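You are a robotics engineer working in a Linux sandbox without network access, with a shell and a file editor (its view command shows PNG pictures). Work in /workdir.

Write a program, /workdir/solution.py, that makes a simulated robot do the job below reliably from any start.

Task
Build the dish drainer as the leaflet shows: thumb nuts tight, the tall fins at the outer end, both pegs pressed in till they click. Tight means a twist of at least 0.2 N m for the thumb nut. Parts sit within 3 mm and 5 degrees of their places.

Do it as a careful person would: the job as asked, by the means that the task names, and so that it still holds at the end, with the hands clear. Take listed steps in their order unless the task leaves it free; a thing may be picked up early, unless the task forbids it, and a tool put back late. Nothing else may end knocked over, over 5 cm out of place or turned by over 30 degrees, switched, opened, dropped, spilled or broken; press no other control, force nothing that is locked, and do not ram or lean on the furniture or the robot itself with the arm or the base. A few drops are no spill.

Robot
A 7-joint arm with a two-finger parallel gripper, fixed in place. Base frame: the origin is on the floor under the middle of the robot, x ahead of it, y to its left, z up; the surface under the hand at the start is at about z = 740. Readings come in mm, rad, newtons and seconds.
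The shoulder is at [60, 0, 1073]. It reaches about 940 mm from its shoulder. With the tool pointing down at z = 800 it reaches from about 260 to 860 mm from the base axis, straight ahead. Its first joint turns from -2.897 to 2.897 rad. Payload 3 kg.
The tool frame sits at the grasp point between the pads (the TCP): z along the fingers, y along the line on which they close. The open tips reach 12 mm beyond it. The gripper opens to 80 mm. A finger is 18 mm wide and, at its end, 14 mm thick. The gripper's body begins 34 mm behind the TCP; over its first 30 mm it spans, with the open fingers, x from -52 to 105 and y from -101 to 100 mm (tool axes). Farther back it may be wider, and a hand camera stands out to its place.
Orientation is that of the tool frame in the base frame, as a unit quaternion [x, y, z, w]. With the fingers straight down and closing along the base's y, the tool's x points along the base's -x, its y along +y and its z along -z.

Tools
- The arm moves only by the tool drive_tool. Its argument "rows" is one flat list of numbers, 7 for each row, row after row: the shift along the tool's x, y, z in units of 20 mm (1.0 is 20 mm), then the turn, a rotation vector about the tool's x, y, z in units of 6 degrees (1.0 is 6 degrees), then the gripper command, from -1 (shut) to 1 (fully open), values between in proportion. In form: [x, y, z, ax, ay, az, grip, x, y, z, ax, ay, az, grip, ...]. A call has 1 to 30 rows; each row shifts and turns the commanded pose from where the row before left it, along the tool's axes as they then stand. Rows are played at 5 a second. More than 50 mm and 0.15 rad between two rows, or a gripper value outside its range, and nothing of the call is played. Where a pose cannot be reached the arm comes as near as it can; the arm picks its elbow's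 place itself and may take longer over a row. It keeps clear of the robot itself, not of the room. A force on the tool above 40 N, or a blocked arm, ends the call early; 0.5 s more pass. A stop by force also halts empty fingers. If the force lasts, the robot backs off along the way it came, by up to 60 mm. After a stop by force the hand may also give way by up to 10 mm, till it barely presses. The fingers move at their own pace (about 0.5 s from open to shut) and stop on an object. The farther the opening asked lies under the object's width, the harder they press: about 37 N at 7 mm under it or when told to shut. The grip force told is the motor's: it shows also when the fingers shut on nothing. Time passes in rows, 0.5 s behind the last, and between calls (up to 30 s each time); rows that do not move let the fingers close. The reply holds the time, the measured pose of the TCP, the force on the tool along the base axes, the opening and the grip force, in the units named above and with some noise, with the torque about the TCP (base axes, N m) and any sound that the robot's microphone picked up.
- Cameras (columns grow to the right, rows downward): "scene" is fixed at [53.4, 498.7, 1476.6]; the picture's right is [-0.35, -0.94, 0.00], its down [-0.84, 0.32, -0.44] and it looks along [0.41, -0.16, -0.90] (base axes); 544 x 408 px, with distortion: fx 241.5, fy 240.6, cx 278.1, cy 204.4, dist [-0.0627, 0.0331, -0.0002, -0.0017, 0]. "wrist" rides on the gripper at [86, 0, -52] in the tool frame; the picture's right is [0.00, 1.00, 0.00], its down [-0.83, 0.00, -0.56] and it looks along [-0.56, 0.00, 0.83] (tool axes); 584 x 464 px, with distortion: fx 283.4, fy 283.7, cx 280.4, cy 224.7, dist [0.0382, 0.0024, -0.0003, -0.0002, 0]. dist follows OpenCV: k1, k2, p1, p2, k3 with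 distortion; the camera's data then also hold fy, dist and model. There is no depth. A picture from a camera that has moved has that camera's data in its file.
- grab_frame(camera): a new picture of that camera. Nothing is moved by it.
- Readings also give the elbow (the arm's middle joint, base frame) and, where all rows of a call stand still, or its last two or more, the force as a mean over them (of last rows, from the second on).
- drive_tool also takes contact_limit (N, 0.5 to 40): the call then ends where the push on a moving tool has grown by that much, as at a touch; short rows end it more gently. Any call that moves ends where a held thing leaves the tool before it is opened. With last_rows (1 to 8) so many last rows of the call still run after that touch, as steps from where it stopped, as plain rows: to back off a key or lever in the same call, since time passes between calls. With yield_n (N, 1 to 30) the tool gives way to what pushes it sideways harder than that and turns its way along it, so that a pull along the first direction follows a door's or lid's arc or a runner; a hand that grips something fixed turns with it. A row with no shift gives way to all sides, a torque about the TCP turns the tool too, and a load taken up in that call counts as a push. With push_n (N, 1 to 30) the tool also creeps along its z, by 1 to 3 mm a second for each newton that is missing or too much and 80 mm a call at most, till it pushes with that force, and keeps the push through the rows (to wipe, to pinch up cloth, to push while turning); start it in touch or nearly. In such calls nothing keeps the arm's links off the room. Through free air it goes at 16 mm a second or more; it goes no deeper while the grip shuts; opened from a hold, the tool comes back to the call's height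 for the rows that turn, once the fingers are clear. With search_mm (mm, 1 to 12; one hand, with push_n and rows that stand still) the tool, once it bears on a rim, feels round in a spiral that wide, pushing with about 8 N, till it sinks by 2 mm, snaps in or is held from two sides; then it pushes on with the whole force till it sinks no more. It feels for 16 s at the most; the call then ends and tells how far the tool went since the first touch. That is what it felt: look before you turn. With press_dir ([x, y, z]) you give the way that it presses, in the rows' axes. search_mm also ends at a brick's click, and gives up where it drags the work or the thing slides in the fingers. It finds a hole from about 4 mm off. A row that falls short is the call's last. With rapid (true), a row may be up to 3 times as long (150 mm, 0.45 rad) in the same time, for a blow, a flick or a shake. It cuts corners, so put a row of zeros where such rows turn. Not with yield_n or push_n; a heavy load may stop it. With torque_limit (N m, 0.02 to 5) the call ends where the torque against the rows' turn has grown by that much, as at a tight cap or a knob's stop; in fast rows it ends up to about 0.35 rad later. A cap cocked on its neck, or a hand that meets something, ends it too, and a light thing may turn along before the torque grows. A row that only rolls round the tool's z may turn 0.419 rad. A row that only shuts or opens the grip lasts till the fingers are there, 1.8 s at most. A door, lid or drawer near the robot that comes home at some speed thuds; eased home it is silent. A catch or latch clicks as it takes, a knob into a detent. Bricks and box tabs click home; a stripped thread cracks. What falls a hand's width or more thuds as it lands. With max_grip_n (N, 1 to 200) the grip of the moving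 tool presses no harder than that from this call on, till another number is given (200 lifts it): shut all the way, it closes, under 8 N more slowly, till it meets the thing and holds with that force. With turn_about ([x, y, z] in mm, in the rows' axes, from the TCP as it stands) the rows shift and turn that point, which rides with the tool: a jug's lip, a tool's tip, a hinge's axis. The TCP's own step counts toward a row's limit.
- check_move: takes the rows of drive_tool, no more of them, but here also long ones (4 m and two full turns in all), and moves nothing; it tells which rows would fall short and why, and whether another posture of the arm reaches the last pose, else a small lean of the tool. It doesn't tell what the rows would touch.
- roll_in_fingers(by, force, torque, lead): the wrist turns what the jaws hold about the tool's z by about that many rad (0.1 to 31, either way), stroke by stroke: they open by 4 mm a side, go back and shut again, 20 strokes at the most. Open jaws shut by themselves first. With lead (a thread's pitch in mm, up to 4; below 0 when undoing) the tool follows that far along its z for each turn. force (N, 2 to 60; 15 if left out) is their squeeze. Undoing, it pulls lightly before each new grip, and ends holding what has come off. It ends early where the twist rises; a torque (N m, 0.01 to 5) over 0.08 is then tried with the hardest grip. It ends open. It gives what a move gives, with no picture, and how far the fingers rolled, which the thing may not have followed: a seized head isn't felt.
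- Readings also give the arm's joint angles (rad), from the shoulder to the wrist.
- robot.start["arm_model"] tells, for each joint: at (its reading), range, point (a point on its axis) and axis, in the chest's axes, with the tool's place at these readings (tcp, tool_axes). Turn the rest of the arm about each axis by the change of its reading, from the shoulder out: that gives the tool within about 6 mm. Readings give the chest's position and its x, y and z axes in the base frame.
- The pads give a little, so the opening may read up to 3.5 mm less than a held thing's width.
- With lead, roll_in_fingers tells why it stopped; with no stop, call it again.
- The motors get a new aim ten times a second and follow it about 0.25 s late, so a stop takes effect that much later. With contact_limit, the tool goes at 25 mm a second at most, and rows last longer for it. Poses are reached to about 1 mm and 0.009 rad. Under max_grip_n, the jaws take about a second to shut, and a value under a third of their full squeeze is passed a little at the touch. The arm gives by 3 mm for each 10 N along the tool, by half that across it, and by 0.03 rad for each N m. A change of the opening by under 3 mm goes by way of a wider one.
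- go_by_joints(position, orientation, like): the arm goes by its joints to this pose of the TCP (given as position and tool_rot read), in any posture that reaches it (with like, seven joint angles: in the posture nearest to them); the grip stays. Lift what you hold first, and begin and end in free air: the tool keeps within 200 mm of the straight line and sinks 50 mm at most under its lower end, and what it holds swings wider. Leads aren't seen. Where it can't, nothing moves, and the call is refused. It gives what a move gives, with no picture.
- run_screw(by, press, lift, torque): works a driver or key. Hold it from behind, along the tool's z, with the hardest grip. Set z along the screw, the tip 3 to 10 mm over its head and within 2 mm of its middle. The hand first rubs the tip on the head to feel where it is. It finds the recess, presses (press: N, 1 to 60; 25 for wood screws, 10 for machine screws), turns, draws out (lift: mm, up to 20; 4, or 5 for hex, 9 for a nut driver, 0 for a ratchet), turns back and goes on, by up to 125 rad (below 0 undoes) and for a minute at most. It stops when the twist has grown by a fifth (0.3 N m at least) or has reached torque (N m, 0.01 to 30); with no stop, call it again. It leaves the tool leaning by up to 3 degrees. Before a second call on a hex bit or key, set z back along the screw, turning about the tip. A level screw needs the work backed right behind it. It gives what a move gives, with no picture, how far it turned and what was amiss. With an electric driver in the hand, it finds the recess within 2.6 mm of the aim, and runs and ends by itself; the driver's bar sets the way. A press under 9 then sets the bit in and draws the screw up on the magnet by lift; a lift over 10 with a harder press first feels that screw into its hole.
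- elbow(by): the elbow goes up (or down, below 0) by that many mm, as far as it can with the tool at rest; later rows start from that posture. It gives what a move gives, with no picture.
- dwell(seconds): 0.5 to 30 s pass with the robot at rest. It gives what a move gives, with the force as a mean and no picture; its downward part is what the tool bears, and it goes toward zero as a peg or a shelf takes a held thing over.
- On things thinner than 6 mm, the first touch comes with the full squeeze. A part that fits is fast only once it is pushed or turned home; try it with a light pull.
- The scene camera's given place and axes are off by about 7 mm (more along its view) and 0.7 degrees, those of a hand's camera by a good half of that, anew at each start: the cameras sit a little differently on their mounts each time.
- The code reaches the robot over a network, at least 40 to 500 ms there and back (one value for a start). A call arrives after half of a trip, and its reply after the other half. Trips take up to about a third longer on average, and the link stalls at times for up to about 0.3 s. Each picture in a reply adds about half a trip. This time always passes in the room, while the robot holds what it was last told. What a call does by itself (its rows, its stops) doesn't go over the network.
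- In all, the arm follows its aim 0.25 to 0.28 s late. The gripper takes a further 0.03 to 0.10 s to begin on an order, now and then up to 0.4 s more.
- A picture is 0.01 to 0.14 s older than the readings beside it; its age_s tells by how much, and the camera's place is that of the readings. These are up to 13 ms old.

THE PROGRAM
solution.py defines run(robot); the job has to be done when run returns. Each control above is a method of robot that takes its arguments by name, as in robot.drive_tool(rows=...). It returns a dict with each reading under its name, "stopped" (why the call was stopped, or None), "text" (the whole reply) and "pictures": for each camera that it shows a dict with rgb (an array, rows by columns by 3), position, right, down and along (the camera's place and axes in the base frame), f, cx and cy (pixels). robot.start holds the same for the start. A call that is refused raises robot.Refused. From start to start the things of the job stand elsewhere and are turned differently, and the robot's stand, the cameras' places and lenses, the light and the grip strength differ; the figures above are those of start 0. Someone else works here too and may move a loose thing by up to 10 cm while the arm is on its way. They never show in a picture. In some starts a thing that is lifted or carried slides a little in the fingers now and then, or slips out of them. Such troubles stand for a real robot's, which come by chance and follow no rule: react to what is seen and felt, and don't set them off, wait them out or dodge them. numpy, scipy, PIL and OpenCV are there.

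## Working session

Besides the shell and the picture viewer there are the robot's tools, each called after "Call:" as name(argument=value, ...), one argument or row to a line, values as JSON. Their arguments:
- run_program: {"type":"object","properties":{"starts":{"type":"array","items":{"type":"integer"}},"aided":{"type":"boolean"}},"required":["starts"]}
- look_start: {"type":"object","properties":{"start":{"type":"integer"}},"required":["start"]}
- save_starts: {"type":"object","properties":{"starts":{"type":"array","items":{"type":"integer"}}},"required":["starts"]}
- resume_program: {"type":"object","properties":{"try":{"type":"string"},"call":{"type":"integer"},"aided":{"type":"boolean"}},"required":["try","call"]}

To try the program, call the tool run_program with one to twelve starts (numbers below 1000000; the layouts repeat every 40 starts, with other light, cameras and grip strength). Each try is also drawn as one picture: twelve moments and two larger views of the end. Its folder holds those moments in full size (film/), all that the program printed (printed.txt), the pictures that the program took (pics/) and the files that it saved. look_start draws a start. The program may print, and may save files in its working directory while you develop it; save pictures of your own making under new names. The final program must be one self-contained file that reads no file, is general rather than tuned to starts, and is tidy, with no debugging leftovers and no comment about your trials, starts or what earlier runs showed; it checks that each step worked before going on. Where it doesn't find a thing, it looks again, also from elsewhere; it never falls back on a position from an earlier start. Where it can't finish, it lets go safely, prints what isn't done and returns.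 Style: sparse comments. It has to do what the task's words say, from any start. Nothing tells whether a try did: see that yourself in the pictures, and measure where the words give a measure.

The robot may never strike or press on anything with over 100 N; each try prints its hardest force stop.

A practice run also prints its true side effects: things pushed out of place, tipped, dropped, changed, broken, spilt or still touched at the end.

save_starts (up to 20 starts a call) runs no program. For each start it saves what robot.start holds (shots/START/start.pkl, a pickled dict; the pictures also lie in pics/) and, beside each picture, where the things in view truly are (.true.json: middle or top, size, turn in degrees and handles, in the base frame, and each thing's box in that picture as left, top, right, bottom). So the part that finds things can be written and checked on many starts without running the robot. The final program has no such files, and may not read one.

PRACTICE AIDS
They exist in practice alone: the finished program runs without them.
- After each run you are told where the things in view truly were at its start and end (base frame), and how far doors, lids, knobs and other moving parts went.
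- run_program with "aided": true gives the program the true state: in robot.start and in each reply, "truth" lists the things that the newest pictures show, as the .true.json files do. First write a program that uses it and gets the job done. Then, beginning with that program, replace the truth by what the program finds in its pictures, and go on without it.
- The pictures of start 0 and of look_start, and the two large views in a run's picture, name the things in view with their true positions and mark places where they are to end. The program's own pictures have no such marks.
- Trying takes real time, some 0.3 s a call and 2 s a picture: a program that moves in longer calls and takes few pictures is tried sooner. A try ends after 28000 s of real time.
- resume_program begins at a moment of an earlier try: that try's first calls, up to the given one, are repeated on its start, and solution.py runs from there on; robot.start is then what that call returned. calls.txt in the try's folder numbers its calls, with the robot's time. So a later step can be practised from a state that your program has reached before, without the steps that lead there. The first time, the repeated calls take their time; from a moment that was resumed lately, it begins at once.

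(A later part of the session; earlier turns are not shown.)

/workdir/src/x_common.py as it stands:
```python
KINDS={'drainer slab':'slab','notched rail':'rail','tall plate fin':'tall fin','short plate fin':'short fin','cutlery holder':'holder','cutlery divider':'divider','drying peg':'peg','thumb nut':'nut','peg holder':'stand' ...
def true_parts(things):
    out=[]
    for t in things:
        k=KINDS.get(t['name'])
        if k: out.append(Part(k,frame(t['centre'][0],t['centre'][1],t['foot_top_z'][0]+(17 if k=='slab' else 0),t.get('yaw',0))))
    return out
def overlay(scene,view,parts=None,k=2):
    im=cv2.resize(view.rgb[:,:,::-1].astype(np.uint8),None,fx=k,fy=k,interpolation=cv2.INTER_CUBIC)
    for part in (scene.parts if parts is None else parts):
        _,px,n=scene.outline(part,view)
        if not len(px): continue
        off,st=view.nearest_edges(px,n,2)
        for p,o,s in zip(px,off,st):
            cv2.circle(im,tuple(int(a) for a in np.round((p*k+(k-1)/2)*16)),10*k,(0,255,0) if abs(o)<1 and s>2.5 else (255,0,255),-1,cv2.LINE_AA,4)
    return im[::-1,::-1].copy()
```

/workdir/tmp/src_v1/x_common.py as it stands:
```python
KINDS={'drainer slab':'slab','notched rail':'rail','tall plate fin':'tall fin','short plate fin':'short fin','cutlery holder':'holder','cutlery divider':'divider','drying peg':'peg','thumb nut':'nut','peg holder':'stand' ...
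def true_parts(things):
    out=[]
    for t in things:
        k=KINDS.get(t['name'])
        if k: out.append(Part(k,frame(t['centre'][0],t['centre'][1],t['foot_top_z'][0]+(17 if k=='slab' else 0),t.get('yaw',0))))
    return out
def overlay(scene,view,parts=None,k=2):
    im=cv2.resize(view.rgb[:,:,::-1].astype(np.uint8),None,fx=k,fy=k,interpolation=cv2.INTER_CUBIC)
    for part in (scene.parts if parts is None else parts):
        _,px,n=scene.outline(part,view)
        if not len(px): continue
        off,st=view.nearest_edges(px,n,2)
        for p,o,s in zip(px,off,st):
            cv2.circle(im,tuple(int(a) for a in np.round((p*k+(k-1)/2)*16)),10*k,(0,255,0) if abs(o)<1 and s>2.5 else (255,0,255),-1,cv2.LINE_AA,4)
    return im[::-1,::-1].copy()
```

```bash
cd /workdir; ls; ls src tmp | head -120; wc -l src/*.py; cat build.py
```

```text
build.py
pics
runs
shots
solution.py
src
start0
tmp
src:
a_head.py
b_shapes.py
c_view.py
d_scene.py
e_find.py
e_later.py
f_arm.py
g_plan.py
h_job.py
x_common.py
y_dev.py

tmp:
_all.py
base.py
c1.py
c2.py
c3.py
c4.py
collect_tail.py
d0.png
d1.png
d10.png
d11.png
d12.png
d13.png
d14.png
d2.png
d3.png
d4.png
d5.png
d6.png
d7.png
d8.png
d9.png
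det0.pkl
det1.pkl
det10.pkl
det12.pkl
det22.pkl
det24.pkl
det3.pkl
det30.pkl
det32.pkl
det38.pkl
det4.pkl
det8.pkl
e1.py
e2.py
e3.py
e4.py
e5.py
e6.py
e7.py
e8.py
ed.py
f0.png
f1.png
f2.png
f3.png
f4.png
feas.py
gt.pkl
h0.png
h1.png
h2.png
h3.png
h4.png
h5.png
lay.py
lay0.png
lay2.py
lay20.png
lib.py
m0.png
m12.png
m18.png
m2.py
m24.png
m3.py
m30.png
m36.png
m6.png
m_slab.py
meas.py
mont.py
n0.png
n1.png
n2.png
n3.png
n4.png
n5.png
o1.png
o1.txt
o2.txt
ortho.py
ov.py
p0.png
p1.png
p2.png
p3.png
p4.png
pr.sh
q1.py
q2.py
q3.py
r0.png
r1.png
r1.py
r2.png
r3.png
r4.png
r5.png
r6.png
refine.py
show.py
sm.py
src_v1
t1.py
  107 src/a_head.py
  266 src/b_shapes.py
   81 src/c_view.py
  159 src/d_scene.py
  216 src/e_find.py
  143 src/e_later.py
  122 src/f_arm.py
  306 src/g_plan.py
  504 src/h_job.py
   16 src/x_common.py
   31 src/y_dev.py
 1951 total
import sys,glob,re
# build.py -> final; build.py dev [tail.py] -> with logging
src=''.join(open(f).read() for f in sorted(glob.glob('/workdir/src/[a-w]_*.py')))
if len(sys.argv)>1:
    src+=open('/workdir/src/x_common.py').read()+open('/workdir/src/y_dev.py').read()
    if len(sys.argv)>2: src+=open(sys.argv[2]).read()
else: src=''.join(l for l in src.splitlines(True) if '#dbg' not in l)
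open('/workdir/solution.py','w').write(src.rstrip()+'\n')
compile(src,'solution.py','exec')
```

```bash
cd /workdir; cat src/a_head.py src/b_shapes.py src/c_view.py
```

```text
"""Builds the dish drainer.

Every part has a small 3D model. The models are fitted to the edges in wrist pictures, and they
tell the planner where the hand has room. Lengths are in mm, angles in degrees, poses are 4x4.
"""
import contextlib
import functools
import itertools

import cv2
import numpy as np
from numpy.linalg import inv, norm
from scipy.spatial import cKDTree
from scipy.spatial.transform import Rotation

UP = np.array([0.0, 0.0, 1.0])
SHOULDER = np.array([60.0, 0.0, 1073.0])
TABLE = 740.0
SLAB_THICKNESS = 17.0
RAIL_HEIGHT = 22.0
RAIL_MIDDLE = -72.0
RAIL_SIDES = (-45.0, 45.0)
HOLES = (-104.0, 104.0)
NOTCHES = [27.0 * (i - 2.5) for i in range(6)]
STUDS = [(RAIL_MIDDLE + x, y) for x in HOLES for y in RAIL_SIDES]
STUD_HEIGHT = 33.0
SOCKETS = [(85.0, -42.0), (160.0, -42.0)]
FRAME = (124.8, 38.2)
RACK_SLOTS = [34.0 * (i - 2.5) for i in range(6)]
STAND_SLOT, STAND_HOLES = -56.0, (0.0, 56.0)
FIN_HEIGHTS = {'tall fin': 95.0, 'short fin': 62.0}
STOCK = {'rack': 1, 'stand': 1, 'rail': 2, 'nut': 4, 'tall fin': 3, 'short fin': 3, 'holder': 1,
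         'divider': 1, 'peg': 2}


class Failed(Exception):
    """The job cannot go on."""


class NoWay(Failed):
    """No grip leads from where a part lies to where it should go."""


class Setback(Exception):
    """A step went wrong and may be tried again."""


def frame(x=0.0, y=0.0, z=0.0, yaw=0.0, pitch=0.0, roll=0.0):
    turn = Rotation.from_euler('xyz', [roll, pitch, yaw], degrees=True)
    return rigid(turn.as_matrix(), (x, y, z))


def rigid(axes, origin):
    pose = np.eye(4)
    pose[:3, :3], pose[:3, 3] = axes, origin
    return pose


def twist(six):
    return rigid(Rotation.from_rotvec(six[3:], degrees=True).as_matrix(), six[:3])


def untwist(pose):
    return np.r_[pose[:3, 3], Rotation.from_matrix(pose[:3, :3]).as_rotvec(degrees=True)]


def carry(pose, points):
    return np.asarray(points, float) @ pose[:3, :3].T + pose[:3, 3]


def shifted(pose, by):
    return rigid(pose[:3, :3], pose[:3, 3] + by)


def unit(vector):
    return vector / (norm(vector) + 1e-9)


def cross(a, b):
    return np.array([a[1] * b[2] - a[2] * b[1], a[2] * b[0] - a[0] * b[2], a[0] * b[1] - a[1] * b[0]])


def heading(vector):
    return np.degrees(np.arctan2(vector[1], vector[0]))


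def angle(a, b):
    return np.degrees(np.arctan2(norm(cross(a, b)), a @ b))


def spaced(low, high, step):
    return np.linspace(low, high, max(1, int(np.ceil(abs(high - low) / step))) + 1)


def ring(x, y, radius, count):
    turn = np.arange(count) * 2 * np.pi / count
    return np.c_[x + radius * np.cos(turn), y + radius * np.sin(turn)]


def oblong(x0, x1, y0, y1):
    return np.array([(x0, y0), (x1, y0), (x1, y1), (x0, y1)], float)


HAND_DOWN = frame(pitch=180)
CAMERA_MOUNT = rigid(frame(pitch=-34.2, yaw=0)[:3, :3] @ frame(yaw=90)[:3, :3], (86.4, 0.0, -52.0))


class Shape:
    """Edges to look for, convex solids that hide things, and coloured points on the surface."""

    def __init__(self, colour, step=4.0):
        self.colour, self.step = colour, step
        self.points, self.tangents, self.skin = (np.zeros((0, 3)) for _ in range(3))
        self.paint = np.zeros(0, object)
        self.curves, self.solids = [], []

    def line(self, a, b, step=None):
        a, b = np.array(a, float), np.array(b, float)
        length = norm(b - a)
        count, spare = max(1, round(length / (step or self.step))), min(1.0, length / 3)
        along = spare + (length - 2 * spare) * (np.arange(count) + 0.5) / count
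        self.points = np.vstack([self.points, a + np.outer(along / length, b - a)])
        self.tangents = np.vstack([self.tangents, np.tile((b - a) / length, (count, 1))])

    def loop(self, corners, z):
        for a, b in zip(corners, np.roll(corners, 1, 0)):
            self.line((*a, z), (*b, z))

    def circle(self, x, y, z, radius, count):
        self.loop(ring(x, y, radius / np.cos(np.pi / count), count), z)

    def prism(self, corners, z0, z1, colour=None, pose=np.eye(4), step=5.0):
        sides = np.roll(corners, -1, 0) - corners
        normals = np.c_[sides[:, 1], -sides[:, 0]] / norm(sides, axis=1)[:, None]
        limits = (normals * corners).sum(1)
        planes = np.r_[np.c_[normals, 0 * limits, -limits], [[0, 0, 1, -z1], [0, 0, -1, z0]]]
        self.solids.append(planes @ inv(pose))
        rim = np.vstack([a + np.outer(spaced(0, norm(d), step)[:-1] / norm(d), d)
                         for a, d in zip(corners, sides)])
        spans = [spaced(low, high, step) for low, high in zip(corners.min(0), corners.max(0))]
        grid = np.array(list(itertools.product(*spans)))
        grid = grid[(grid @ normals.T - limits).max(1) < -1]
        layers = [(rim, z) for z in spaced(z0, z1, step)] + [(grid, z0), (grid, z1)]
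        skin = np.vstack([np.c_[flat, np.full(len(flat), z)] for flat, z in layers])
        self.skin = np.vstack([self.skin, carry(pose, skin)])
        self.paint = np.r_[self.paint, [colour or self.colour] * len(skin)]
        self.low, self.high = self.skin.min(0), self.skin.max(0)
        self.middle = (self.low + self.high) / 2

    def block(self, x0, x1, y0, y1, z0, z1, colour=None):
        self.prism(oblong(x0, x1, y0, y1), z0, z1, colour)
        self.loop(oblong(x0, x1, y0, y1), z1)

    def rod(self, x, y, radius, z0, z1, colour=None, bare=(0.0, 0.0)):
        self.prism(ring(x, y, radius - 0.1, 10), z0, z1, colour)
        self.curves.append((ring(x, y, radius, 60), spaced(z0 + bare[0], z1 - bare[1], self.step), frame()))

    def edges(self, eye):
        """Edge points and their directions, with the outlines of curved faces as seen from the eye."""
        points, tangents = [self.points], [self.tangents]
        for profile, heights, pose in self.curves:
            rays = (profile - (eye @ pose[:3, :3])[:2]) @ (1, 1j)
            bearing = np.angle(rays / (rays.mean() + 1e-9))
            for end in (bearing.argmin(), bearing.argmax()) if np.ptp(bearing) < 2.8 else ():
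                points.append(carry(pose, np.c_[np.tile(profile[end], (len(heights), 1)), heights]))
                tangents.append(np.tile(pose[:3, 2], (len(heights), 1)))
        return np.vstack(points), np.vstack(tangents)

    def hides(self, points, eye, grow):
        rays, middle = eye - points, self.middle
        along = np.clip(((middle - points) * rays).sum(1) / (rays * rays).sum(1), 0, 1)
        miss = norm(points + along[:, None] * rays - middle, axis=1)
        near = np.flatnonzero(miss < norm(self.high - middle) + 3)
        hidden = np.zeros(len(points), bool)
        for planes in self.solids if len(near) else []:
            rate = rays[near] @ planes[:, :3].T
            rate[rate == 0] = 1e-9
            cut = (grow - planes[:, 3] - points[near] @ planes[:, :3].T) / rate
            enter = np.where(rate < 0, cut, 0).max(1)
            hidden[near] |= np.maximum(enter, 0) < np.minimum(np.where(rate > 0, cut, 1).min(1), 1)
        return hidden


def slab_shape():
    shape = Shape('pale', 5.0)
    shape.block(-195, 195, -80, 80, -SLAB_THICKNESS, 0)
    for x, y in STUDS:
        shape.rod(x, y, 3.0, 0, STUD_HEIGHT, 'any', bare=(6, 4))
    for x, y in SOCKETS:
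        shape.circle(x, y, 0, 8.2, 16)
    x, y = FRAME
    for a, b in ((51, 30), (55.8, 34.8)):
        shape.loop(oblong(x - a, x + a, y - b, y + b), 9)
    for side in (-1, 1):
        shape.prism(oblong(-2.4, 2.4, -34.8, 34.8) + (x + 53.4 * side, y), 0, 9, 'grey')
        shape.prism(oblong(-51, 51, -2.4, 2.4) + (x, y + 32.4 * side), 0, 9, 'grey')
    return shape


def rail_shape():
    shape = Shape('wood')
    floor = 12.2
    cuts = [-115.5] + [x + side for x in NOTCHES for side in (-5.5, 5.5)] + [115.5]
    shape.prism(oblong(-115.5, 115.5, -10, 10), 0, floor)
    shape.loop(oblong(-115.5, 115.5, -10, 10), 0)
    for x0, x1 in zip(cuts[::2], cuts[1::2]):
        shape.block(x0, x1, -10, 10, floor, RAIL_HEIGHT)
    for y in (-10, 10):
        for x0, x1 in zip(cuts[1::2], cuts[2::2]):
            shape.line((x0, y, floor), (x1, y, floor))
        for x in cuts:
            shape.line((x, y, floor * (abs(x) < 100)), (x, y, RAIL_HEIGHT))
    for x, z in itertools.product(HOLES, (0, RAIL_HEIGHT)):
        shape.circle(x, 0, z, 3.2, 10)
    return shape


def nut_shape():
    shape = Shape('teal')
    for z, radius, count in ((15.8, 12.2, 24), (15.8, 3.1, 10), (4, 12.2, 24), (0, 9, 18), (0, 3.1, 10)):
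        shape.circle(0, 0, z, radius, count)
    shape.rod(0, 0, 12.3, 4, 15.8, bare=(2, 2))
    shape.rod(0, 0, 9, 0, 4, bare=(1, 1))
    return shape


def fin_shape(height):
    shape = Shape('wood')
    arch = ring(0, 0, 1, 192)[:97] * (66, 30) + (0, height - 30)
    foot = [(-66, 0)] + [(y + dy, z) for y in RAIL_SIDES for dy, z in
                         ((-10.8, 0), (-10.8, 10.6), (10.8, 10.6), (10.8, 0))] + [(66, 0)]
    outline = np.vstack([arch[::4], foot])
    for x in (-5, 5):
        for a, b in zip(outline, np.roll(outline, 1, 0)):
            shape.line((x, *a), (x, *b))
    for y in (-66, 66):
        shape.line((-5, y, 0), (5, y, 0), step=1.2)
    upright = frame(yaw=90, roll=90)
    shape.curves.append((np.vstack([arch, (-66, 0), (66, 0)]), np.linspace(-4, 4, 7), upright))
    shape.prism(np.vstack([arch[::8], (-66, 10.6), (66, 10.6)]), -5, 5, pose=upright)
    for y0, y1 in ((-66, -55.8), (-34.2, 34.2), (55.8, 66)):
        shape.prism(oblong(-5, 5, y0, y1), 0, 10.6)
    return shape


def holder_shape():
    shape = Shape('grey')
    for side in (-1, 1):
        for inset, z in ((0, 82), (3, 82), (0, 0)):
            shape.line((-43, side * (29 - inset), z), (43, side * (29 - inset), z))
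            shape.line((side * (50 - inset), -22, z), (side * (50 - inset), 22, z))
        shape.prism(oblong(-47, 47, -1.5, 1.5) + (0, side * 27.5), 0, 82)
        shape.prism(oblong(-1.5, 1.5, -26, 26) + (side * 48.5, 0), 0, 82)
    shape.prism(oblong(-47, 47, -26, 26), 0, 3, step=8.0)
    corners = np.vstack([ring(x, y, 7, 32) for x, y in oblong(-43, 43, -22, 22)])
    shape.curves.append((corners, spaced(4, 78, 5), frame()))
    return shape


def divider_shape():
    shape = Shape('teal')
    corners = oblong(-2.5, 2.5, -25, 25)
    shape.prism(corners, 0, 102)
    for z in (0, 102):
        for side in (-1, 1):
            shape.line((2.5 * side, -25, z), (2.5 * side, 25, z))
            shape.line((-2.5, 25 * side, z), (2.5, 25 * side, z), step=1.0)
    for corner in corners:
        shape.line((*corner, 0), (*corner, 102))
    return shape


def peg_shape():
    shape = Shape('wood')
    shape.prism(ring(0, 0, 4.1, 10), 0, 12, 'any')
    shape.rod(0, 0, 7.5, 12, 104.4, bare=(4, 4))
    shape.rod(0, 0, 8.47, 104.4, 119, 'teal', bare=(2, 3))
    shape.prism(ring(0, 0, 3.5, 10), 119, 124.2, 'teal')
    for z, radius in ((0, 4.2), (12, 7.5), (104.4, 8.47)):
        shape.circle(0, 0, z, radius, 16)
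    return shape


def rack_shape():
    shape = Shape('wood', 5.0)
    shape.block(-110, 110, -68, 68, 0, 8)
    for x in np.arange(-3, 4) * 34.0:
        shape.prism(oblong(max(x - 11, -110), min(x + 11, 110), -20, 20), 8, 24)
    return shape


def stand_shape():
    shape = Shape('wood', 5.0)
    shape.block(-85, 85, -32, 32, 0, 18)
    for x in (-63, -49):
        shape.block(x - 3.5, x + 3.5, -25, 25, 18, 36)
    for x in STAND_HOLES:
        shape.circle(x, 0, 18, 5.6, 16)
    return shape


LEAFLET = frame(z=4, pitch=30)


def leaflet_shape():
    shape = Shape('pale', 8.0)
    corners = carry(LEAFLET, [(0, -211, 0), (0, 211, 0), (0, 211, 302), (0, -211, 302)])
    for a, b in zip(corners, np.roll(corners, 1, 0)):
        shape.line(a, b)
    shape.prism(oblong(0, 4, -211, 211), 0, 302, pose=LEAFLET, step=9.0)
    return shape


SHAPES = {'slab': slab_shape(), 'rail': rail_shape(), 'nut': nut_shape(),
          'holder': holder_shape(), 'divider': divider_shape(), 'peg': peg_shape(),
          'rack': rack_shape(), 'stand': stand_shape(), 'leaflet': leaflet_shape(),
          **{kind: fin_shape(height) for kind, height in FIN_HEIGHTS.items()}}


ROUND = ('nut', 'peg')
# Pitch and roll of the ways in which each part can lie.
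RESTS = {kind: [(0, 0), (90, 0), (-90, 0)] for kind in STOCK}
RESTS['nut'] += [(180, 0)]
RESTS['rail'] = RESTS['holder'] = RESTS['nut'] + [(0, 90), (0, -90)]
# How far above its seat a part first meets the drainer.
ENGAGE = {'rail': 33, 'nut': 11, 'tall fin': 21, 'short fin': 21, 'holder': 9, 'divider': 79, 'peg': 11.4}


def resting(kind, pitch=0.0, roll=0.0, lift=0.0):
    pose = frame(pitch=pitch, roll=roll)
    skin = carry(pose, SHAPES[kind].skin)
    return shifted(pose, (*-(skin.min(0) + skin.max(0))[:2] / 2, lift - skin[:, 2].min()))


@functools.lru_cache(None)
def twins(kind):
    """The turns that leave a part looking the same."""
    turns = [frame(yaw=yaw) for yaw in range(0, 360, 15 if kind in ROUND else 180)]
    return turns + [turn @ frame(z=102, roll=180) for turn in turns if kind == 'divider']


FLARE = 0.48


def finger_shape(width):
    """Both fingers in the tool frame: straight tips, flaring out further back."""
    shape = Shape('any')
    for yaw in (0, 180):
        pose = frame(yaw=yaw) @ frame(y=width / 2, yaw=90, roll=90)
        shape.prism(oblong(0, 15, -7, 12), -10, 10, pose=pose, step=30)
        shape.prism(np.array([(8, -50), (35, -50), (15, -7), (3, -7)]), -11, 11, pose=pose, step=30)
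    return shape


BODY_BOXES = np.array([[(-24, -101, -50), (24, 101, -34)], [(-32, -102, -105), (32, 102, -50)],
                       [(70, -22, -85), (113, 22, -44)], [(30, -22, -115), (95, 22, -70)],
                       [(-56, -22, -105), (-30, 22, -49)], [(-56, -56, -260), (56, 56, -100)]])


class Part:
    def __init__(self, kind, pose):
        self.kind, self.shape, self.pose = kind, SHAPES[kind], pose
        self.seat, self.stray = None, False

    @property
    def middle(self):
        return carry(self.pose, self.shape.middle)

    @property
    def skin(self):
        return carry(self.pose, self.shape.skin)


def ramp(value, low, high):
    return np.clip((value - low) / (high - low), 0, 1)


def sample(image, pixels, how=cv2.INTER_LINEAR):
    flat = pixels.reshape(-1, 2).astype(np.float32)
    grid = np.resize(flat, (len(flat) // 1024 + 1, 1024, 2))
    values = cv2.remap(image, grid, None, how, borderMode=cv2.BORDER_REPLICATE)
    depth = image.shape[2:]
    return values.reshape(-1, *depth)[:len(flat)].reshape(pixels.shape[:-1] + depth)


def edge_field(image, blur, strong):
    """Edge strength, up to one, along twice the edge's angle; clutter then sums to nothing."""
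    image = cv2.GaussianBlur(image, (0, 0), 0.8)
    dx, dy = (cv2.Sobel(image, cv2.CV_32F, i, 1 - i) / 8 for i in (1, 0))
    field = np.dstack([(dx * dx - dy * dy).sum(2), 2 * (dx * dy).sum(2)])
    field /= (dx * dx + dy * dy).sum(2)[..., None] + strong ** 2
    return cv2.GaussianBlur(field, (0, 0), blur)


def doubled(normals):
    return np.stack([normals[..., 0] ** 2 - normals[..., 1] ** 2,
                     2 * normals[..., 0] * normals[..., 1]], -1)


class View:
    """One wrist picture, with the pose of the tool and the place of the fingers."""

    def __init__(self, picture, width):
        axes = np.column_stack([picture[key] for key in ('right', 'down', 'along')])
        camera = rigid(Rotation.from_matrix(axes).as_matrix(), picture['position'])
        self.tool = camera @ inv(CAMERA_MOUNT)
        self.focus = np.array([picture['f'], picture.get('fy', picture['f'])])
        self.centre = np.array([picture['cx'], picture['cy']])
        self.lens = picture.get('dist', np.zeros(5))
        self.rgb = np.asarray(picture['rgb'], np.float32)[..., :3]
        self.size = np.array(self.rgb.shape[1::-1])
        self.smooth = cv2.GaussianBlur(255 * (self.rgb / 255) ** 1.6, (0, 0), 0.7)
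        self.field = edge_field(self.rgb, 1.2, 5.0)
        self.fingers = finger_shape(width)

    def pixels(self, points):
        x, y = np.moveaxis(points[..., :2] / np.maximum(points[..., 2:], 1), -1, 0)
        k1, k2, p1, p2, k3 = self.lens
        r = np.minimum(x * x + y * y, 4)
        gain = 1 + r * (k1 + r * (k2 + r * k3))
        return self.centre + self.focus * np.stack(
            [x * gain + 2 * p1 * x * y + p2 * (r + 2 * x * x),
             y * gain + 2 * p2 * x * y + p1 * (r + 2 * y * y)], -1)

    def covers(self, points):
        pixels = self.pixels(points)
        inside = (pixels > 4) & (pixels < self.size - (5, 14))
        return inside.all(-1) & (points[..., 2] > 20)

    def free(self, mount):
        """A mask of the picture without its border and the fingers."""
        mask = np.zeros(self.size[::-1], np.float32)
        mask[5:-14, 5:-5] = 1
        pixels = self.pixels(carry(inv(mount), self.fingers.skin)).clip(-2000, 2000)
        for finger in np.split(pixels.astype(np.int32), 2):
            cv2.fillConvexPoly(mask, cv2.convexHull(finger), 0)
        return cv2.erode(mask, np.ones((7, 7), np.uint8))

    def nearest_edges(self, pixels, normals, reach):
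        """How far along each normal the likeliest edge lies, and how strong it is."""
        steps = np.arange(-reach - 1.5, reach + 1.51, 0.5)
        lines = pixels[:, None] + steps[:, None] * normals[:, None]
        sideways = (normals[:, ::-1] * (-1, 1))[:, None]
        profile = sum(sample(self.smooth, lines + k * sideways, cv2.INTER_CUBIC) for k in (-1, 0, 1))
        slope = norm(profile[:, 4:] - profile[:, :-4], axis=2) / 6
        before, here, after, steps = slope[:, :-2], slope[:, 1:-1], slope[:, 2:], steps[3:-3]
        merit = np.sqrt(here) * np.exp(-(steps / reach) ** 2) * (here >= before) * (here > after)
        best = np.arange(len(pixels)), merit.argmax(1)
        bend = np.minimum(before[best] - 2 * here[best] + after[best], -1e-6)
        found = merit[best] > 0
        offsets = steps[best[1]] + 0.25 * (before[best] - after[best]) / bend * found
        return offsets, here[best] * found
```

```bash
cd /workdir; cat src/d_scene.py src/e_find.py src/e_later.py
```

```text
ON_TABLE = np.array([10.0, 10.0, 0.2, 0.05, 0.05, 8.0])


class Scene:
    """The parts as far as they are known, and the means to measure them in pictures."""

    def __init__(self):
        self.parts = []
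        self.mount = CAMERA_MOUNT.copy()
        self.table, self.border = TABLE, None
        self.tint = np.ones(3)

    def of(self, kind):
        return [part for part in self.parts if part.kind == kind]

    def loose(self, kind):
        return [part for part in self.of(kind) if part.seat is None]

    def lacks(self, kind):
        return len(self.of(kind)) < STOCK[kind]

    def balance(self, views):
        """Takes the grey table top as the neutral colour."""
        rgb = np.vstack([view.rgb[view.size[1] // 3::4, ::4].reshape(-1, 3) for view in views])
        grey = (np.ptp(rgb, axis=1) < 0.25 * rgb.max(1)) & (abs(rgb.mean(1) - 90) < 45)
        self.tint = np.median(rgb[grey] / rgb[grey].mean(1, keepdims=True), axis=0)

    def shade(self, rgb, colour):
        """How much like the named colour these pixels are, from 0 to 1."""
        red, green, blue = np.moveaxis(rgb / self.tint.astype(np.float32) + 3, -1, 0)
        warmth = (red - blue) / (red + blue)
        wood, teal = ramp(warmth, 0.16, 0.25), ramp((green - red) / (green + red), 0.06, 0.14)
        if colour in ('wood', 'teal'):
            return wood if colour == 'wood' else teal
        return (1 - wood) * (1 - teal) * (ramp(green, 110, 145) if colour == 'pale'
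                                          else ramp(warmth, 0.09, 0.05))

    def in_sight(self, points, view, own=None):
        camera = view.tool @ self.mount
        seen = view.covers(carry(inv(camera), points))
        screens = [(view.fingers, view.tool, 1.5)]
        screens += [(part.shape, part.pose, 0.3) for part in self.parts if part is not own]
        screens += [(own.shape, own.pose, -0.3)] if own else []
        for shape, pose, grow in screens:
            if seen.any():
                back = inv(pose)
                seen[seen] = ~shape.hides(carry(back, points[seen]), carry(back, camera[:3, 3]), grow)
        return seen

    def outline(self, part, view):
        """The part's visible edge points: in the room, in the picture, and their normals there."""
        camera = view.tool @ self.mount
        points, tangents = part.shape.edges(carry(inv(part.pose), camera[:3, 3]))
        points, tangents = carry(part.pose, points), tangents @ part.pose[:3, :3].T
        local = carry(inv(camera), points)
        pixels = view.pixels(local)
        along = view.pixels(local + 0.5 * tangents @ camera[:3, :3]) - pixels
        length = norm(along, axis=1)
        keep = self.in_sight(points, view, part) & (length * local[:, 2] > 0.12 * view.focus[0])
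        return points[keep], pixels[keep], along[keep, ::-1] * (-1, 1) / length[keep, None]

    def search(self, part, views, pivot, spans, count=9):
        """Moves the part to the best of a grid of poses around the pivot."""
        grid = np.array(list(itertools.product(
            *[np.linspace(-span, span, count) if span else [0.0] for span in spans])))
        turns = Rotation.from_rotvec(grid[:, 3:], degrees=True).as_matrix()
        merit = np.zeros(len(grid))
        for view in views:
            points, _, normals = self.outline(part, view)
            skip = len(points) // 150 + 1
            moved = carry(inv(pivot), points[::skip]) @ turns.transpose(0, 2, 1) + grid[:, None, :3]
            pixels = view.pixels(carry(inv(view.tool @ self.mount) @ pivot, moved))
            merit += skip * (sample(view.field, pixels) * doubled(normals[::skip])).sum((1, 2))
        best = grid[np.argmax(merit - 1e-3 * norm(grid, axis=1))]
        part.pose = pivot @ twist(best) @ inv(pivot) @ part.pose

    def fit(self, part, views, pivot, spread, reaches=(4, 3, 2, 2), calibrate=False):
        """Draws the model onto the edges in the pictures; may correct the camera's mount too."""
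        first, mount = part.pose, self.mount
        stiffness = 1 / np.r_[spread, [10, 10, 10, 1, 1, 1] if calibrate else [1e-4] * 6] ** 2
        change = np.zeros(12)
        for reach in reaches:
            slopes, misses, weights = [np.zeros((0, 12))], [[]], [[]]
            for view in views:
                points, pixels, normals = self.outline(part, view)
                if not len(points):
                    continue
                offsets, strength = view.nearest_edges(pixels, normals, reach)
                camera = view.tool @ self.mount
                local = carry(inv(camera), points)
                pull = np.column_stack([((view.pixels(local + 0.1 * axis) - pixels) * normals).sum(1)
                                        for axis in np.eye(3)]) / 0.1
                push = pull @ camera[:3, :3].T @ pivot[:3, :3]
                lever = carry(inv(pivot), points) - change[:3]
                slopes.append(np.c_[push, np.radians(np.cross(lever, push)),
                                    -pull, -np.radians(np.cross(local, pull))])
                misses.append(offsets)
                weights.append(ramp(strength, 2, 12))
            slopes, misses, weights = map(np.concatenate, (slopes, misses, weights))
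            step = np.zeros(12)
            for width in np.geomspace(reach, max(0.5, reach / 5), 10):
                trust = weights / (1 + ((slopes @ step - misses) / width) ** 2) ** 2
                step = np.linalg.solve(slopes.T @ (slopes * trust[:, None]) + np.diag(stiffness),
                                       slopes.T @ (trust * misses) - stiffness * change)
            change += step
            part.pose = pivot @ twist(change[:6]) @ inv(pivot) @ first
            self.mount = mount @ twist(change[6:])

    def support(self, part, views):
        """The share of the part's visible edge points that the pictures bear out, and their number."""
        hits = total = 0
        for view in views:
            _, pixels, normals = self.outline(part, view)
            if len(pixels):
                offsets, strength = view.nearest_edges(pixels, normals, 2)
                aligned = (sample(view.field, pixels) * doubled(normals)).sum(1) > 0.05
                hits += np.sum((abs(offsets) < 1.3) & (strength > 2.5) & aligned)
                total += len(pixels)
        return hits / max(total, 1), total

    def hue(self, part, views):
        """The share of the part's visible surface that has the colour it should have."""
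        hits = total = 0
        skip = len(part.shape.skin) // 300 + 1
        skin, paint = part.skin[::skip], part.shape.paint[::skip]
        for view in views:
            seen = self.in_sight(skin, view, part)
            rgb = sample(view.rgb, view.pixels(carry(inv(view.tool @ self.mount), skin)))
            for colour in set(paint) - {'any'}:
                shade = self.shade(rgb[seen & (paint == colour)], colour)
                hits, total = hits + shade.sum(), total + len(shade)
        return hits / max(total, 1)

    def likeness(self, part, views):
        share, count = self.support(part, views)
        return share * ramp(self.hue(part, views), 0.15, 0.6) * ramp(count, 0, 16)

    def best_views(self, part, views, count=4):
        def worth(view):
            distance = norm((view.tool @ self.mount)[:3, 3] - part.middle)
            return len(self.outline(part, view)[0]) / distance
        return sorted(views, key=worth, reverse=True)[:count]

    def settle(self, part, views, span=6.0, turn=3.0):
        """Fits a part that is roughly placed on level ground, and tells how well it is seen."""
        views = self.best_views(part, views)
        pivot = frame(*part.middle)
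        self.search(part, views, pivot, (span, span, 0, 0, 0, turn * (part.kind not in ROUND)))
        self.fit(part, views, pivot, ON_TABLE * (1, 1, 1, 1, 1, 0.01 if part.kind in ROUND else 1))
        return self.likeness(part, views)

    def overlaps(self, part):
        others = [other.skin for other in self.parts if other is not part]
        if not others:
            return False
        distance, _ = cKDTree(np.vstack(others)).query(part.skin[::3], distance_upper_bound=4.5)
        return np.isfinite(distance).mean() > 0.3


LIKE = 0.4


def hallmark(kind, rest):
    """The shape by which a part is first spotted from above."""
    if kind == 'peg' and rest[2, 2] > 0.9:
        shape = Shape('teal')
        shape.prism(ring(0, 0, 8, 10), 0, 116)
        shape.circle(0, 0, 116, 8.4, 16)
    elif kind == 'rack':
        shape = Shape('wood')
        shape.block(-110, 110, -68, 68, 0, 8)
        for x, side, height in itertools.product(RACK_SLOTS, (-5, 5), FIN_HEIGHTS.values()):
            shape.line((x + side, -25, height + 7), (x + side, 25, height + 7))
    else:
        shape = SHAPES[kind]
    return shape


def plan_of(shape, rest):
    """Layers of level edges with their normals, and points inside and just outside the outline."""
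    eye = carry(inv(rest), 5000 * UP)
    points, tangents = shape.edges(eye)
    seen = ~shape.hides(points + 1.5 * eye / norm(eye), eye, 0.6)
    points, tangents = carry(rest, points), tangents @ rest[:3, :3].T
    seen &= abs(tangents[:, 2]) < 0.25
    layers, total = [], seen.sum()
    while seen.any():
        layer = seen & (points[:, 2] > points[seen, 2].max() - 5)
        if layer.sum() > 0.2 * total:
            layers.append((points[layer, 2].mean(), points[layer, :2], tangents[layer, 1::-1] * (-1, 1)))
        seen &= ~layer
    flat = carry(rest, shape.skin)[:, :2]
    hull = cv2.convexHull(flat.astype(np.float32))
    spans = [spaced(low - 9, high + 9, 2.5) for low, high in zip(flat.min(0), flat.max(0))]
    grid = np.array(list(itertools.product(*spans)))
    depth = np.array([cv2.pointPolygonTest(hull, tuple(point), True) for point in grid])
    return layers, grid[(depth > 1) & (depth < 25)], grid[(depth < -3) & (depth > -9)]


def level_map(scene, views, grid, height, colour, blur):
    """Edges and colour on a level plane, averaged over the views."""
    points = np.dstack([grid, np.full(grid.shape[:2], height)])
    total, weight = np.zeros((*grid.shape[:2], 3), np.float32), np.full(grid.shape[:2], 0.4)
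    for view in views:
        local = carry(inv(view.tool @ scene.mount), points).astype(np.float32)
        pixels = view.pixels(local).astype(np.float32)
        rgb = cv2.remap(view.rgb, pixels, None, cv2.INTER_LINEAR, borderMode=cv2.BORDER_REPLICATE)
        free = cv2.remap(view.free(scene.mount), pixels, None, cv2.INTER_NEAREST)
        free *= (local[..., 2] > 20) * np.minimum(1, 450 / norm(local, axis=2)) ** 2
        total += np.dstack([edge_field(rgb, blur, 6.0), scene.shade(rgb, colour)]) * free[..., None]
        weight += free
    return (total / weight[..., None]).astype(np.float32)


def likely_places(scene, views, kind, rest, centre, reach):
    """Poses within reach of the centre at which such a part may lie, the likeliest first."""
    shape = hallmark(kind, rest)
    layers, inside, outside = plan_of(shape, rest)
    radius = norm(outside, axis=1).max()
    cell = max(2.5, radius / 45)
    half, size = int(radius / cell) + 2, int(reach / cell)
    steps = cell * np.arange(-size - half, size + half + 1)
    grid = np.dstack(np.meshgrid(centre[0] + steps, centre[1] + steps))
    maps = [level_map(scene, views, grid, scene.table + z, shape.colour, 0.8) for z, _, _ in layers]
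    count = sum(len(points) for _, points, _ in layers)
    best, turns = np.full((2 * size + 1,) * 2, -9.0), np.zeros((2 * size + 1,) * 2)
    upright_round = kind in ROUND and abs(rest[2, 2]) > 0.9
    even = np.allclose(inside.mean(0), 0, atol=2) and kind not in ('slab', 'stand')
    for yaw in [0] if upright_round else np.arange(0, 180 if even else 360, min(10, 100 * cell / radius)):
        turn = frame(yaw=yaw)[:2, :2].T

        def cells(points):
            return tuple(np.round(points @ turn / cell + half).astype(int).T[::-1])

        merit = 0
        for (_, points, normals), image in zip(layers, maps):
            kernel = np.zeros((2 * half + 1, 2 * half + 1, 3), np.float32)
            np.add.at(kernel[..., :2], cells(points), 2 * doubled(normals @ turn) / count)
            if image is maps[-1] and shape.colour != 'grey':
                np.add.at(kernel[..., 2], cells(inside), 1 / len(inside))
                np.add.at(kernel[..., 2], cells(outside), -0.8 / len(outside))
            merit = merit + cv2.matchTemplate(image, kernel, cv2.TM_CCORR)
        turns[merit > best] = yaw
        best = np.maximum(best, merit)
    while best.max() > 0.12:
        row, column = map(int, np.unravel_index(best.argmax(), best.shape))
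        yield frame(*grid[row + half, column + half], scene.table, turns[row, column]) @ rest, best.max()
        cv2.circle(best, (column, row), int(14 / cell) + 1, -9.0, -1)


def spot(scene, views, kind, rest, centre, reach):
    """Adds missing parts of a kind that lie within reach of the centre to the scene."""
    def keep(likeness, part, enough):
        if scene.lacks(kind) and likeness > enough and not scene.overlaps(part):
            scene.parts.append(part)
            note('  found', kind, part.middle, '%.2f' % likeness)  #dbg
            return True
        return False

    doubtful = []
    for pose, _ in itertools.islice(likely_places(scene, views, kind, rest, centre, reach), 40):
        part = Part(kind, pose)
        if not scene.overlaps(part):
            likeness = scene.settle(part, views)
            if not keep(likeness, part, 0.7):
                doubtful.append((likeness, part))
        if not scene.lacks(kind) or len(doubtful) == 5:
            break
    for likeness, part in sorted(doubtful, key=lambda pair: -pair[0]):
        keep(likeness, part, LIKE)


def spot_slab(scene, views):
    """Finds the slab roughly; it is checked in one picture, as the camera is not calibrated yet."""
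    best, most = None, LIKE
    places = likely_places(scene, views, 'slab', resting('slab'), (350, 200), 700)
    for (pose, _), yaw in itertools.product(itertools.islice(places, 2), (0, 180)):
        slab = Part('slab', pose @ frame(yaw=yaw))
        view = scene.best_views(slab, views, 1)
        scene.search(slab, view, slab.pose, (12, 12, 9, 0, 0, 2), 7)
        scene.fit(slab, view, slab.pose, (10, 10, 10, 0.7, 0.7, 3), (5, 4, 3, 2))
        likeness = scene.likeness(slab, view)
        if likeness > most:
            best, most = Part('slab', frame(*slab.pose[:2, 3], pose[2, 3], heading(slab.pose[:3, 0]))), likeness
    return best


def calibrate(scene, slab, views):
    """Measures the slab together with how the camera really sits on its mount."""
    start, trials = slab.pose, []
    for depth in (0, -7, 7):
        slab.pose, scene.mount = start, CAMERA_MOUNT @ frame(z=depth)
        for reaches, height in (((12, 10, 8, 6, 4), 0.1), ((6, 4, 3, 2, 2), 5)):
            scene.fit(slab, views, slab.pose, (10, 10, height, 0.01, 0.01, 5), reaches, calibrate=True)
        trials.append((scene.likeness(slab, views), slab.pose, scene.mount))
    likeness, slab.pose, scene.mount = max(trials, key=lambda trial: trial[0])
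    scene.table = slab.pose[2, 3] - SLAB_THICKNESS
    return likeness


def spot_leaflet(scene, views, slab):
    """Finds the leaflet, which leans back somewhere beyond the slab."""
    out = slab.pose[:3, 1] * np.sign(slab.pose[:2, 1] @ slab.pose[:2, 3])
    base = frame(*slab.middle[:2], scene.table, heading(out))
    poses = np.array([base @ frame(x, y, 0, yaw) for x, y, yaw in itertools.product(
        range(84, 270, 8), range(-240, 241, 12), range(-24, 25, 3))])
    merit = np.zeros(len(poses))
    for margin in (-7, 7):
        edge = 211 + margin
        points = carry(LEAFLET, [(0, y, -margin) for y in spaced(-200, 200, 50)]
                       + [(0, y, z) for y in (-edge, edge) for z in spaced(10, 200, 40)])
        points = points @ poses[:, :3, :3].transpose(0, 2, 1) + poses[:, None, :3, 3]
        for view in views:
            local = carry(inv(view.tool @ scene.mount), points)
            free = view.free(scene.mount) * (scene.shade(view.rgb, 'pale') - 0.5)
            merit -= margin * (sample(free, view.pixels(local)) * (local[..., 2] > 20)).sum(1)
    leaflet = Part('leaflet', poses[merit.argmax()])
    scene.settle(leaflet, views, 10)
    return leaflet


def spot_fins(scene, views, centre, reach):
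    """Finds the rack, and tells the fins in its slots by their height."""
    for pose, _ in itertools.islice(likely_places(scene, views, 'rack', np.eye(4), centre, reach), 4):
        rack = Part('rack', pose)
        if scene.overlaps(rack):
            continue
        close = scene.best_views(rack, views, 6)
        fins = [Part('short fin', pose @ frame(x, 0, 8)) for x in RACK_SLOTS]
        scene.parts += [rack] + fins
        for span in (8, 2):
            seen = []
            for fin, x in zip(fins, RACK_SLOTS):
                trials = []
                for kind in FIN_HEIGHTS:
                    fin.kind, fin.shape, fin.pose = kind, SHAPES[kind], rack.pose @ frame(x, 0, 8)
                    trials.append((scene.settle(fin, close, span, span / 4), kind, fin.pose))
                likeness, fin.kind, fin.pose = max(trials, key=lambda trial: trial[0])
                fin.shape = SHAPES[fin.kind]
                if likeness > 0.55:
                    seen.append((fin, untwist(inv(rack.pose) @ fin.pose @ frame(-x, 0, -8))))
            if seen:
                rack.pose = rack.pose @ twist(np.median([offset for _, offset in seen], axis=0))
        del scene.parts[-7:]
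        note('  rack', rack.middle, [fin.kind[0] for fin, _ in seen])  #dbg
        if seen:
            scene.parts += [rack] + [fin for fin, _ in seen]
            return


def is_gone(scene, part, views):
    """Whether the pictures show the part's place well, and the part is not there."""
    views = scene.best_views(part, views, 2)
    if max(scene.in_sight(part.skin[::3], view, part).mean() for view in views) < 0.15:
        return False
    pose = part.pose
    gone = scene.likeness(part, views) < 0.45 and scene.settle(part, views, 4, 2) < 0.4
    part.pose = pose
    return gone


def take_stock(scene, views, centre, reach):
    """Looks for the parts that are missing from the scene."""
    if scene.lacks('rack'):
        spot_fins(scene, views, centre, reach)
    if scene.lacks('stand'):
        spot(scene, views, 'stand', resting('stand'), centre, reach)
    for stand, (kind, lift) in itertools.product(scene.of('stand'), (('divider', 18), ('peg', 6))):
        if scene.lacks(kind):
            spot(scene, views, kind, resting(kind, lift=lift), stand.middle, 90)
    for kind in ('holder', 'rail', 'nut'):
        if scene.lacks(kind):
            spot(scene, views, kind, resting(kind), centre, reach)




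class Clues:
    """The edges and the colour in some pictures that the known parts do not account for."""

    def __init__(self, scene, views, colour):
        self.views, self.cameras, self.maps = views, [], []
        for view in views:
            camera = inv(view.tool @ scene.mount)
            free = view.free(scene.mount)
            edges, fresh = free.copy(), np.ones_like(free)
            for part in scene.parts:
                for pixel in scene.outline(part, view)[1]:
                    cv2.circle(edges, tuple(map(round, pixel)), 3, 0, -1)
                skin = carry(camera, part.skin)
                skin = skin[view.covers(skin)]
                if len(skin) and (part.shape.colour == colour or part.kind == 'leaflet'):
                    cv2.fillConvexPoly(fresh, cv2.convexHull(view.pixels(skin).astype(np.int32)), 0.7)
            shade = (scene.shade(view.rgb, colour) * fresh - 0.5) * free
            self.maps.append(np.dstack([view.field * edges[..., None], shade]).astype(np.float32))
            self.cameras.append(camera.astype(np.float32))

    def match(self, poses, marks, blur):
        """How well the marks of a part (points, and directions for those on edges) fit in each pose."""
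        points, tangents = (np.float32(array).T for array in marks)
        on_edge, merit = tangents.any(0), np.zeros(len(poses))
        for view, camera, image in zip(self.views, self.cameras, self.maps):
            image = cv2.GaussianBlur(image, (0, 0), blur) * np.float32([np.hypot(blur, 1.8) / 2] * 2 + [1])
            for first in range(0, len(poses), 2000):
                local = camera @ np.float32(poses[first:first + 2000])
                at, way = local[:, :3, :3] @ points + local[:, :3, 3:], local[:, :3, :3] @ tangents
                found = sample(image, view.pixels(at.transpose(0, 2, 1)))
                dx, dy = (way[:, i] - at[:, i] * way[:, 2] / np.maximum(at[:, 2], 1) for i in (0, 1))
                edge = (found[..., 0] * (dy * dy - dx * dx) - found[..., 1] * 2 * dx * dy) / (dx * dx + dy * dy + 0.1)
                merit[first:first + 2000] += (np.minimum(edge[:, on_edge], 0.8).mean(1)
                                              + 0.5 * found[:, ~on_edge, 2].mean(1))
        return merit / len(self.views)


def marks_of(shape, rest, random):
    """Some edge points with their directions, and some surface points, that show from above."""
    eye = carry(inv(rest), 5000 * UP)
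    marks = []
    for (points, tangents), count in ((shape.edges(eye), 44), ((shape.skin, 0 * shape.skin), 14)):
        seen = ~shape.hides(points + 1.5 * unit(eye), eye, -0.3) & (abs(tangents @ rest[2, :3]) < 0.9)
        marks.append(random.permutation(np.c_[points, tangents][seen])[:count])
    points, tangents = np.hsplit(np.vstack(marks), 2)
    return points, tangents


def twists(sixes):
    poses = np.tile(np.eye(4), (len(sixes), 1, 1))
    poses[:, :3, :3] = Rotation.from_rotvec(sixes[:, 3:], degrees=True).as_matrix()
    poses[:, :3, 3] = sixes[:, :3]
    return poses


def scatter(scene, shape, rest, centre, reach, random):
    """Random poses around the centre in which a part lies on the table or on other things."""
    count = int(np.clip(3 * reach ** 2, 12000, 120000))
    lean = random.normal(0, 18, (count, 2)) * (random.random((count, 1)) < 0.6)
    place = centre[:2] + random.uniform(-reach, reach, (count, 2))
    poses = (twists(np.c_[place, np.zeros((count, 3)), random.uniform(0, 360, count)])
             @ twists(np.c_[np.zeros((count, 3)), lean, np.zeros(count)]) @ rest)
    ground = np.full((400, 400), scene.table)

    def cells(points):
        return tuple(np.moveaxis(((points[..., :2] - centre[:2]) / 5 + 200).astype(int).clip(0, 399), -1, 0))

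    for part in scene.parts:
        np.maximum.at(ground, cells(part.skin), part.skin[:, 2])
    points = random.permutation(shape.skin)[:40] @ poses[:, :3, :3].transpose(0, 2, 1) + poses[:, None, :3, 3]
    lifts = np.sort(ground[cells(points)] - points[..., 2], axis=1)
    poses[:, 2, 3] += lifts[np.arange(count), random.choice([-1, -1, -3, -10], count)].clip(
        scene.table - points[..., 2].min(1))
    return poses


def unlike(poses, merit, shape, count):
    """The best poses, at most one of each bunch of similar ones."""
    order = np.argsort(-merit)[:50 * count]
    middles = poses[order, :3, :3] @ shape.middle + poses[order, :3, 3]
    keys = np.c_[middles[:, :2] / 16, 1.4 * poses[order, :3, 2]].round()
    return poses[order[np.sort(np.unique(keys, axis=0, return_index=True)[1])[:count]]]


def climb(clues, poses, shape, marks, random):
    """Improves each pose by ever smaller random changes; returns the poses and their merits."""
    middle = frame(*shape.middle)
    levers = [norm(np.cross(marks[0] - middle[:3, 3], axis), axis=1).mean() for axis in np.eye(3)]
    scale = np.r_[1, 1, 1, np.minimum(np.degrees(1 / np.array(levers)), 3)]
    for size in np.geomspace(5, 0.7, 16):
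        changes = random.normal(0, size, (len(poses), 28, 6)) * (random.random((len(poses), 28, 6)) < 0.5)
        changes[:, 0] = 0
        moves = middle @ twists(changes.reshape(-1, 6) * scale) @ inv(middle)
        trials = np.repeat(poses, 28, axis=0) @ moves
        merit = clues.match(trials, marks, size).reshape(-1, 28)
        poses = trials[28 * np.arange(len(poses)) + merit.argmax(1)]
    return poses, merit.max(1)


def straighten(scene, part):
    """Levels a part that all but lies flat, and turns a round one so that its y axis is level."""
    axis = part.pose[:3, 2]
    if part.kind in ROUND:
        level = unit(cross(UP, axis + 1e-6))
        part.pose = rigid(np.c_[cross(level, axis), level, axis], part.pose[:3, 3])
    up = part.pose[2, :3] * (abs(part.pose[2, :3]) == abs(part.pose[2, :3]).max())
    up = part.pose[:3, :3] @ unit(up)
    pivot = frame(*part.middle)
    pose = pivot @ twist(np.r_[0, 0, 0, unit(cross(up, UP)) * angle(up, UP)]) @ inv(pivot) @ part.pose
    skin = carry(pose, part.shape.skin)
    if norm(skin - part.skin, axis=1).max() < 1.8:
        height = skin[:, 2].min() - scene.table
        part.pose = shifted(pose, -height * (height < 2.5) * UP)


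def spot_fallen(scene, views, kind, centre, reach):
    """The best match for a part that may lie anyhow, and how well it is seen."""
    shape, random = SHAPES[kind], np.random.default_rng(len(views) + reach)
    clues = Clues(scene, views, shape.colour)
    best, most = (None, 0.0), 0.0
    for pitch, roll in RESTS[kind]:
        if min(pitch, roll) < 0:
            continue
        rest = resting(kind, pitch, roll)
        marks = marks_of(shape, rest, random)
        poses = scatter(scene, shape, rest, centre, reach, random)
        poses = unlike(poses, clues.match(poses, marks, 5.0), shape, 100)
        for pose in unlike(*climb(clues, poses, shape, marks, random), shape, 5):
            part = Part(kind, pose)
            scene.fit(part, views, frame(*part.middle), (4, 4, 4, 6, 6, 6), (5, 4, 3, 2, 2))
            if part.skin[:, 2].min() < scene.table - 4 or scene.overlaps(part):
                continue
            likeness = scene.likeness(part, views)
            merit = likeness * (0.3 + clues.match(part.pose[None], marks, 1.5)[0])
            note('   guess', kind, pitch, roll, part.middle.round(), part.pose[2, :3].round(2) * 10, '%.2f %.2f' % (likeness, merit)) if 'V' in globals() else 0  #dbg
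            if merit > most:
                best, most = (part, likeness), merit
    if best[0]:
        straighten(scene, best[0])
        note('  fallen', kind, best[0].middle.round(), 'up', best[0].pose[2, :3].round(2) * 10, '%.2f %.2f' % (best[1], most))  #dbg
    return best
```

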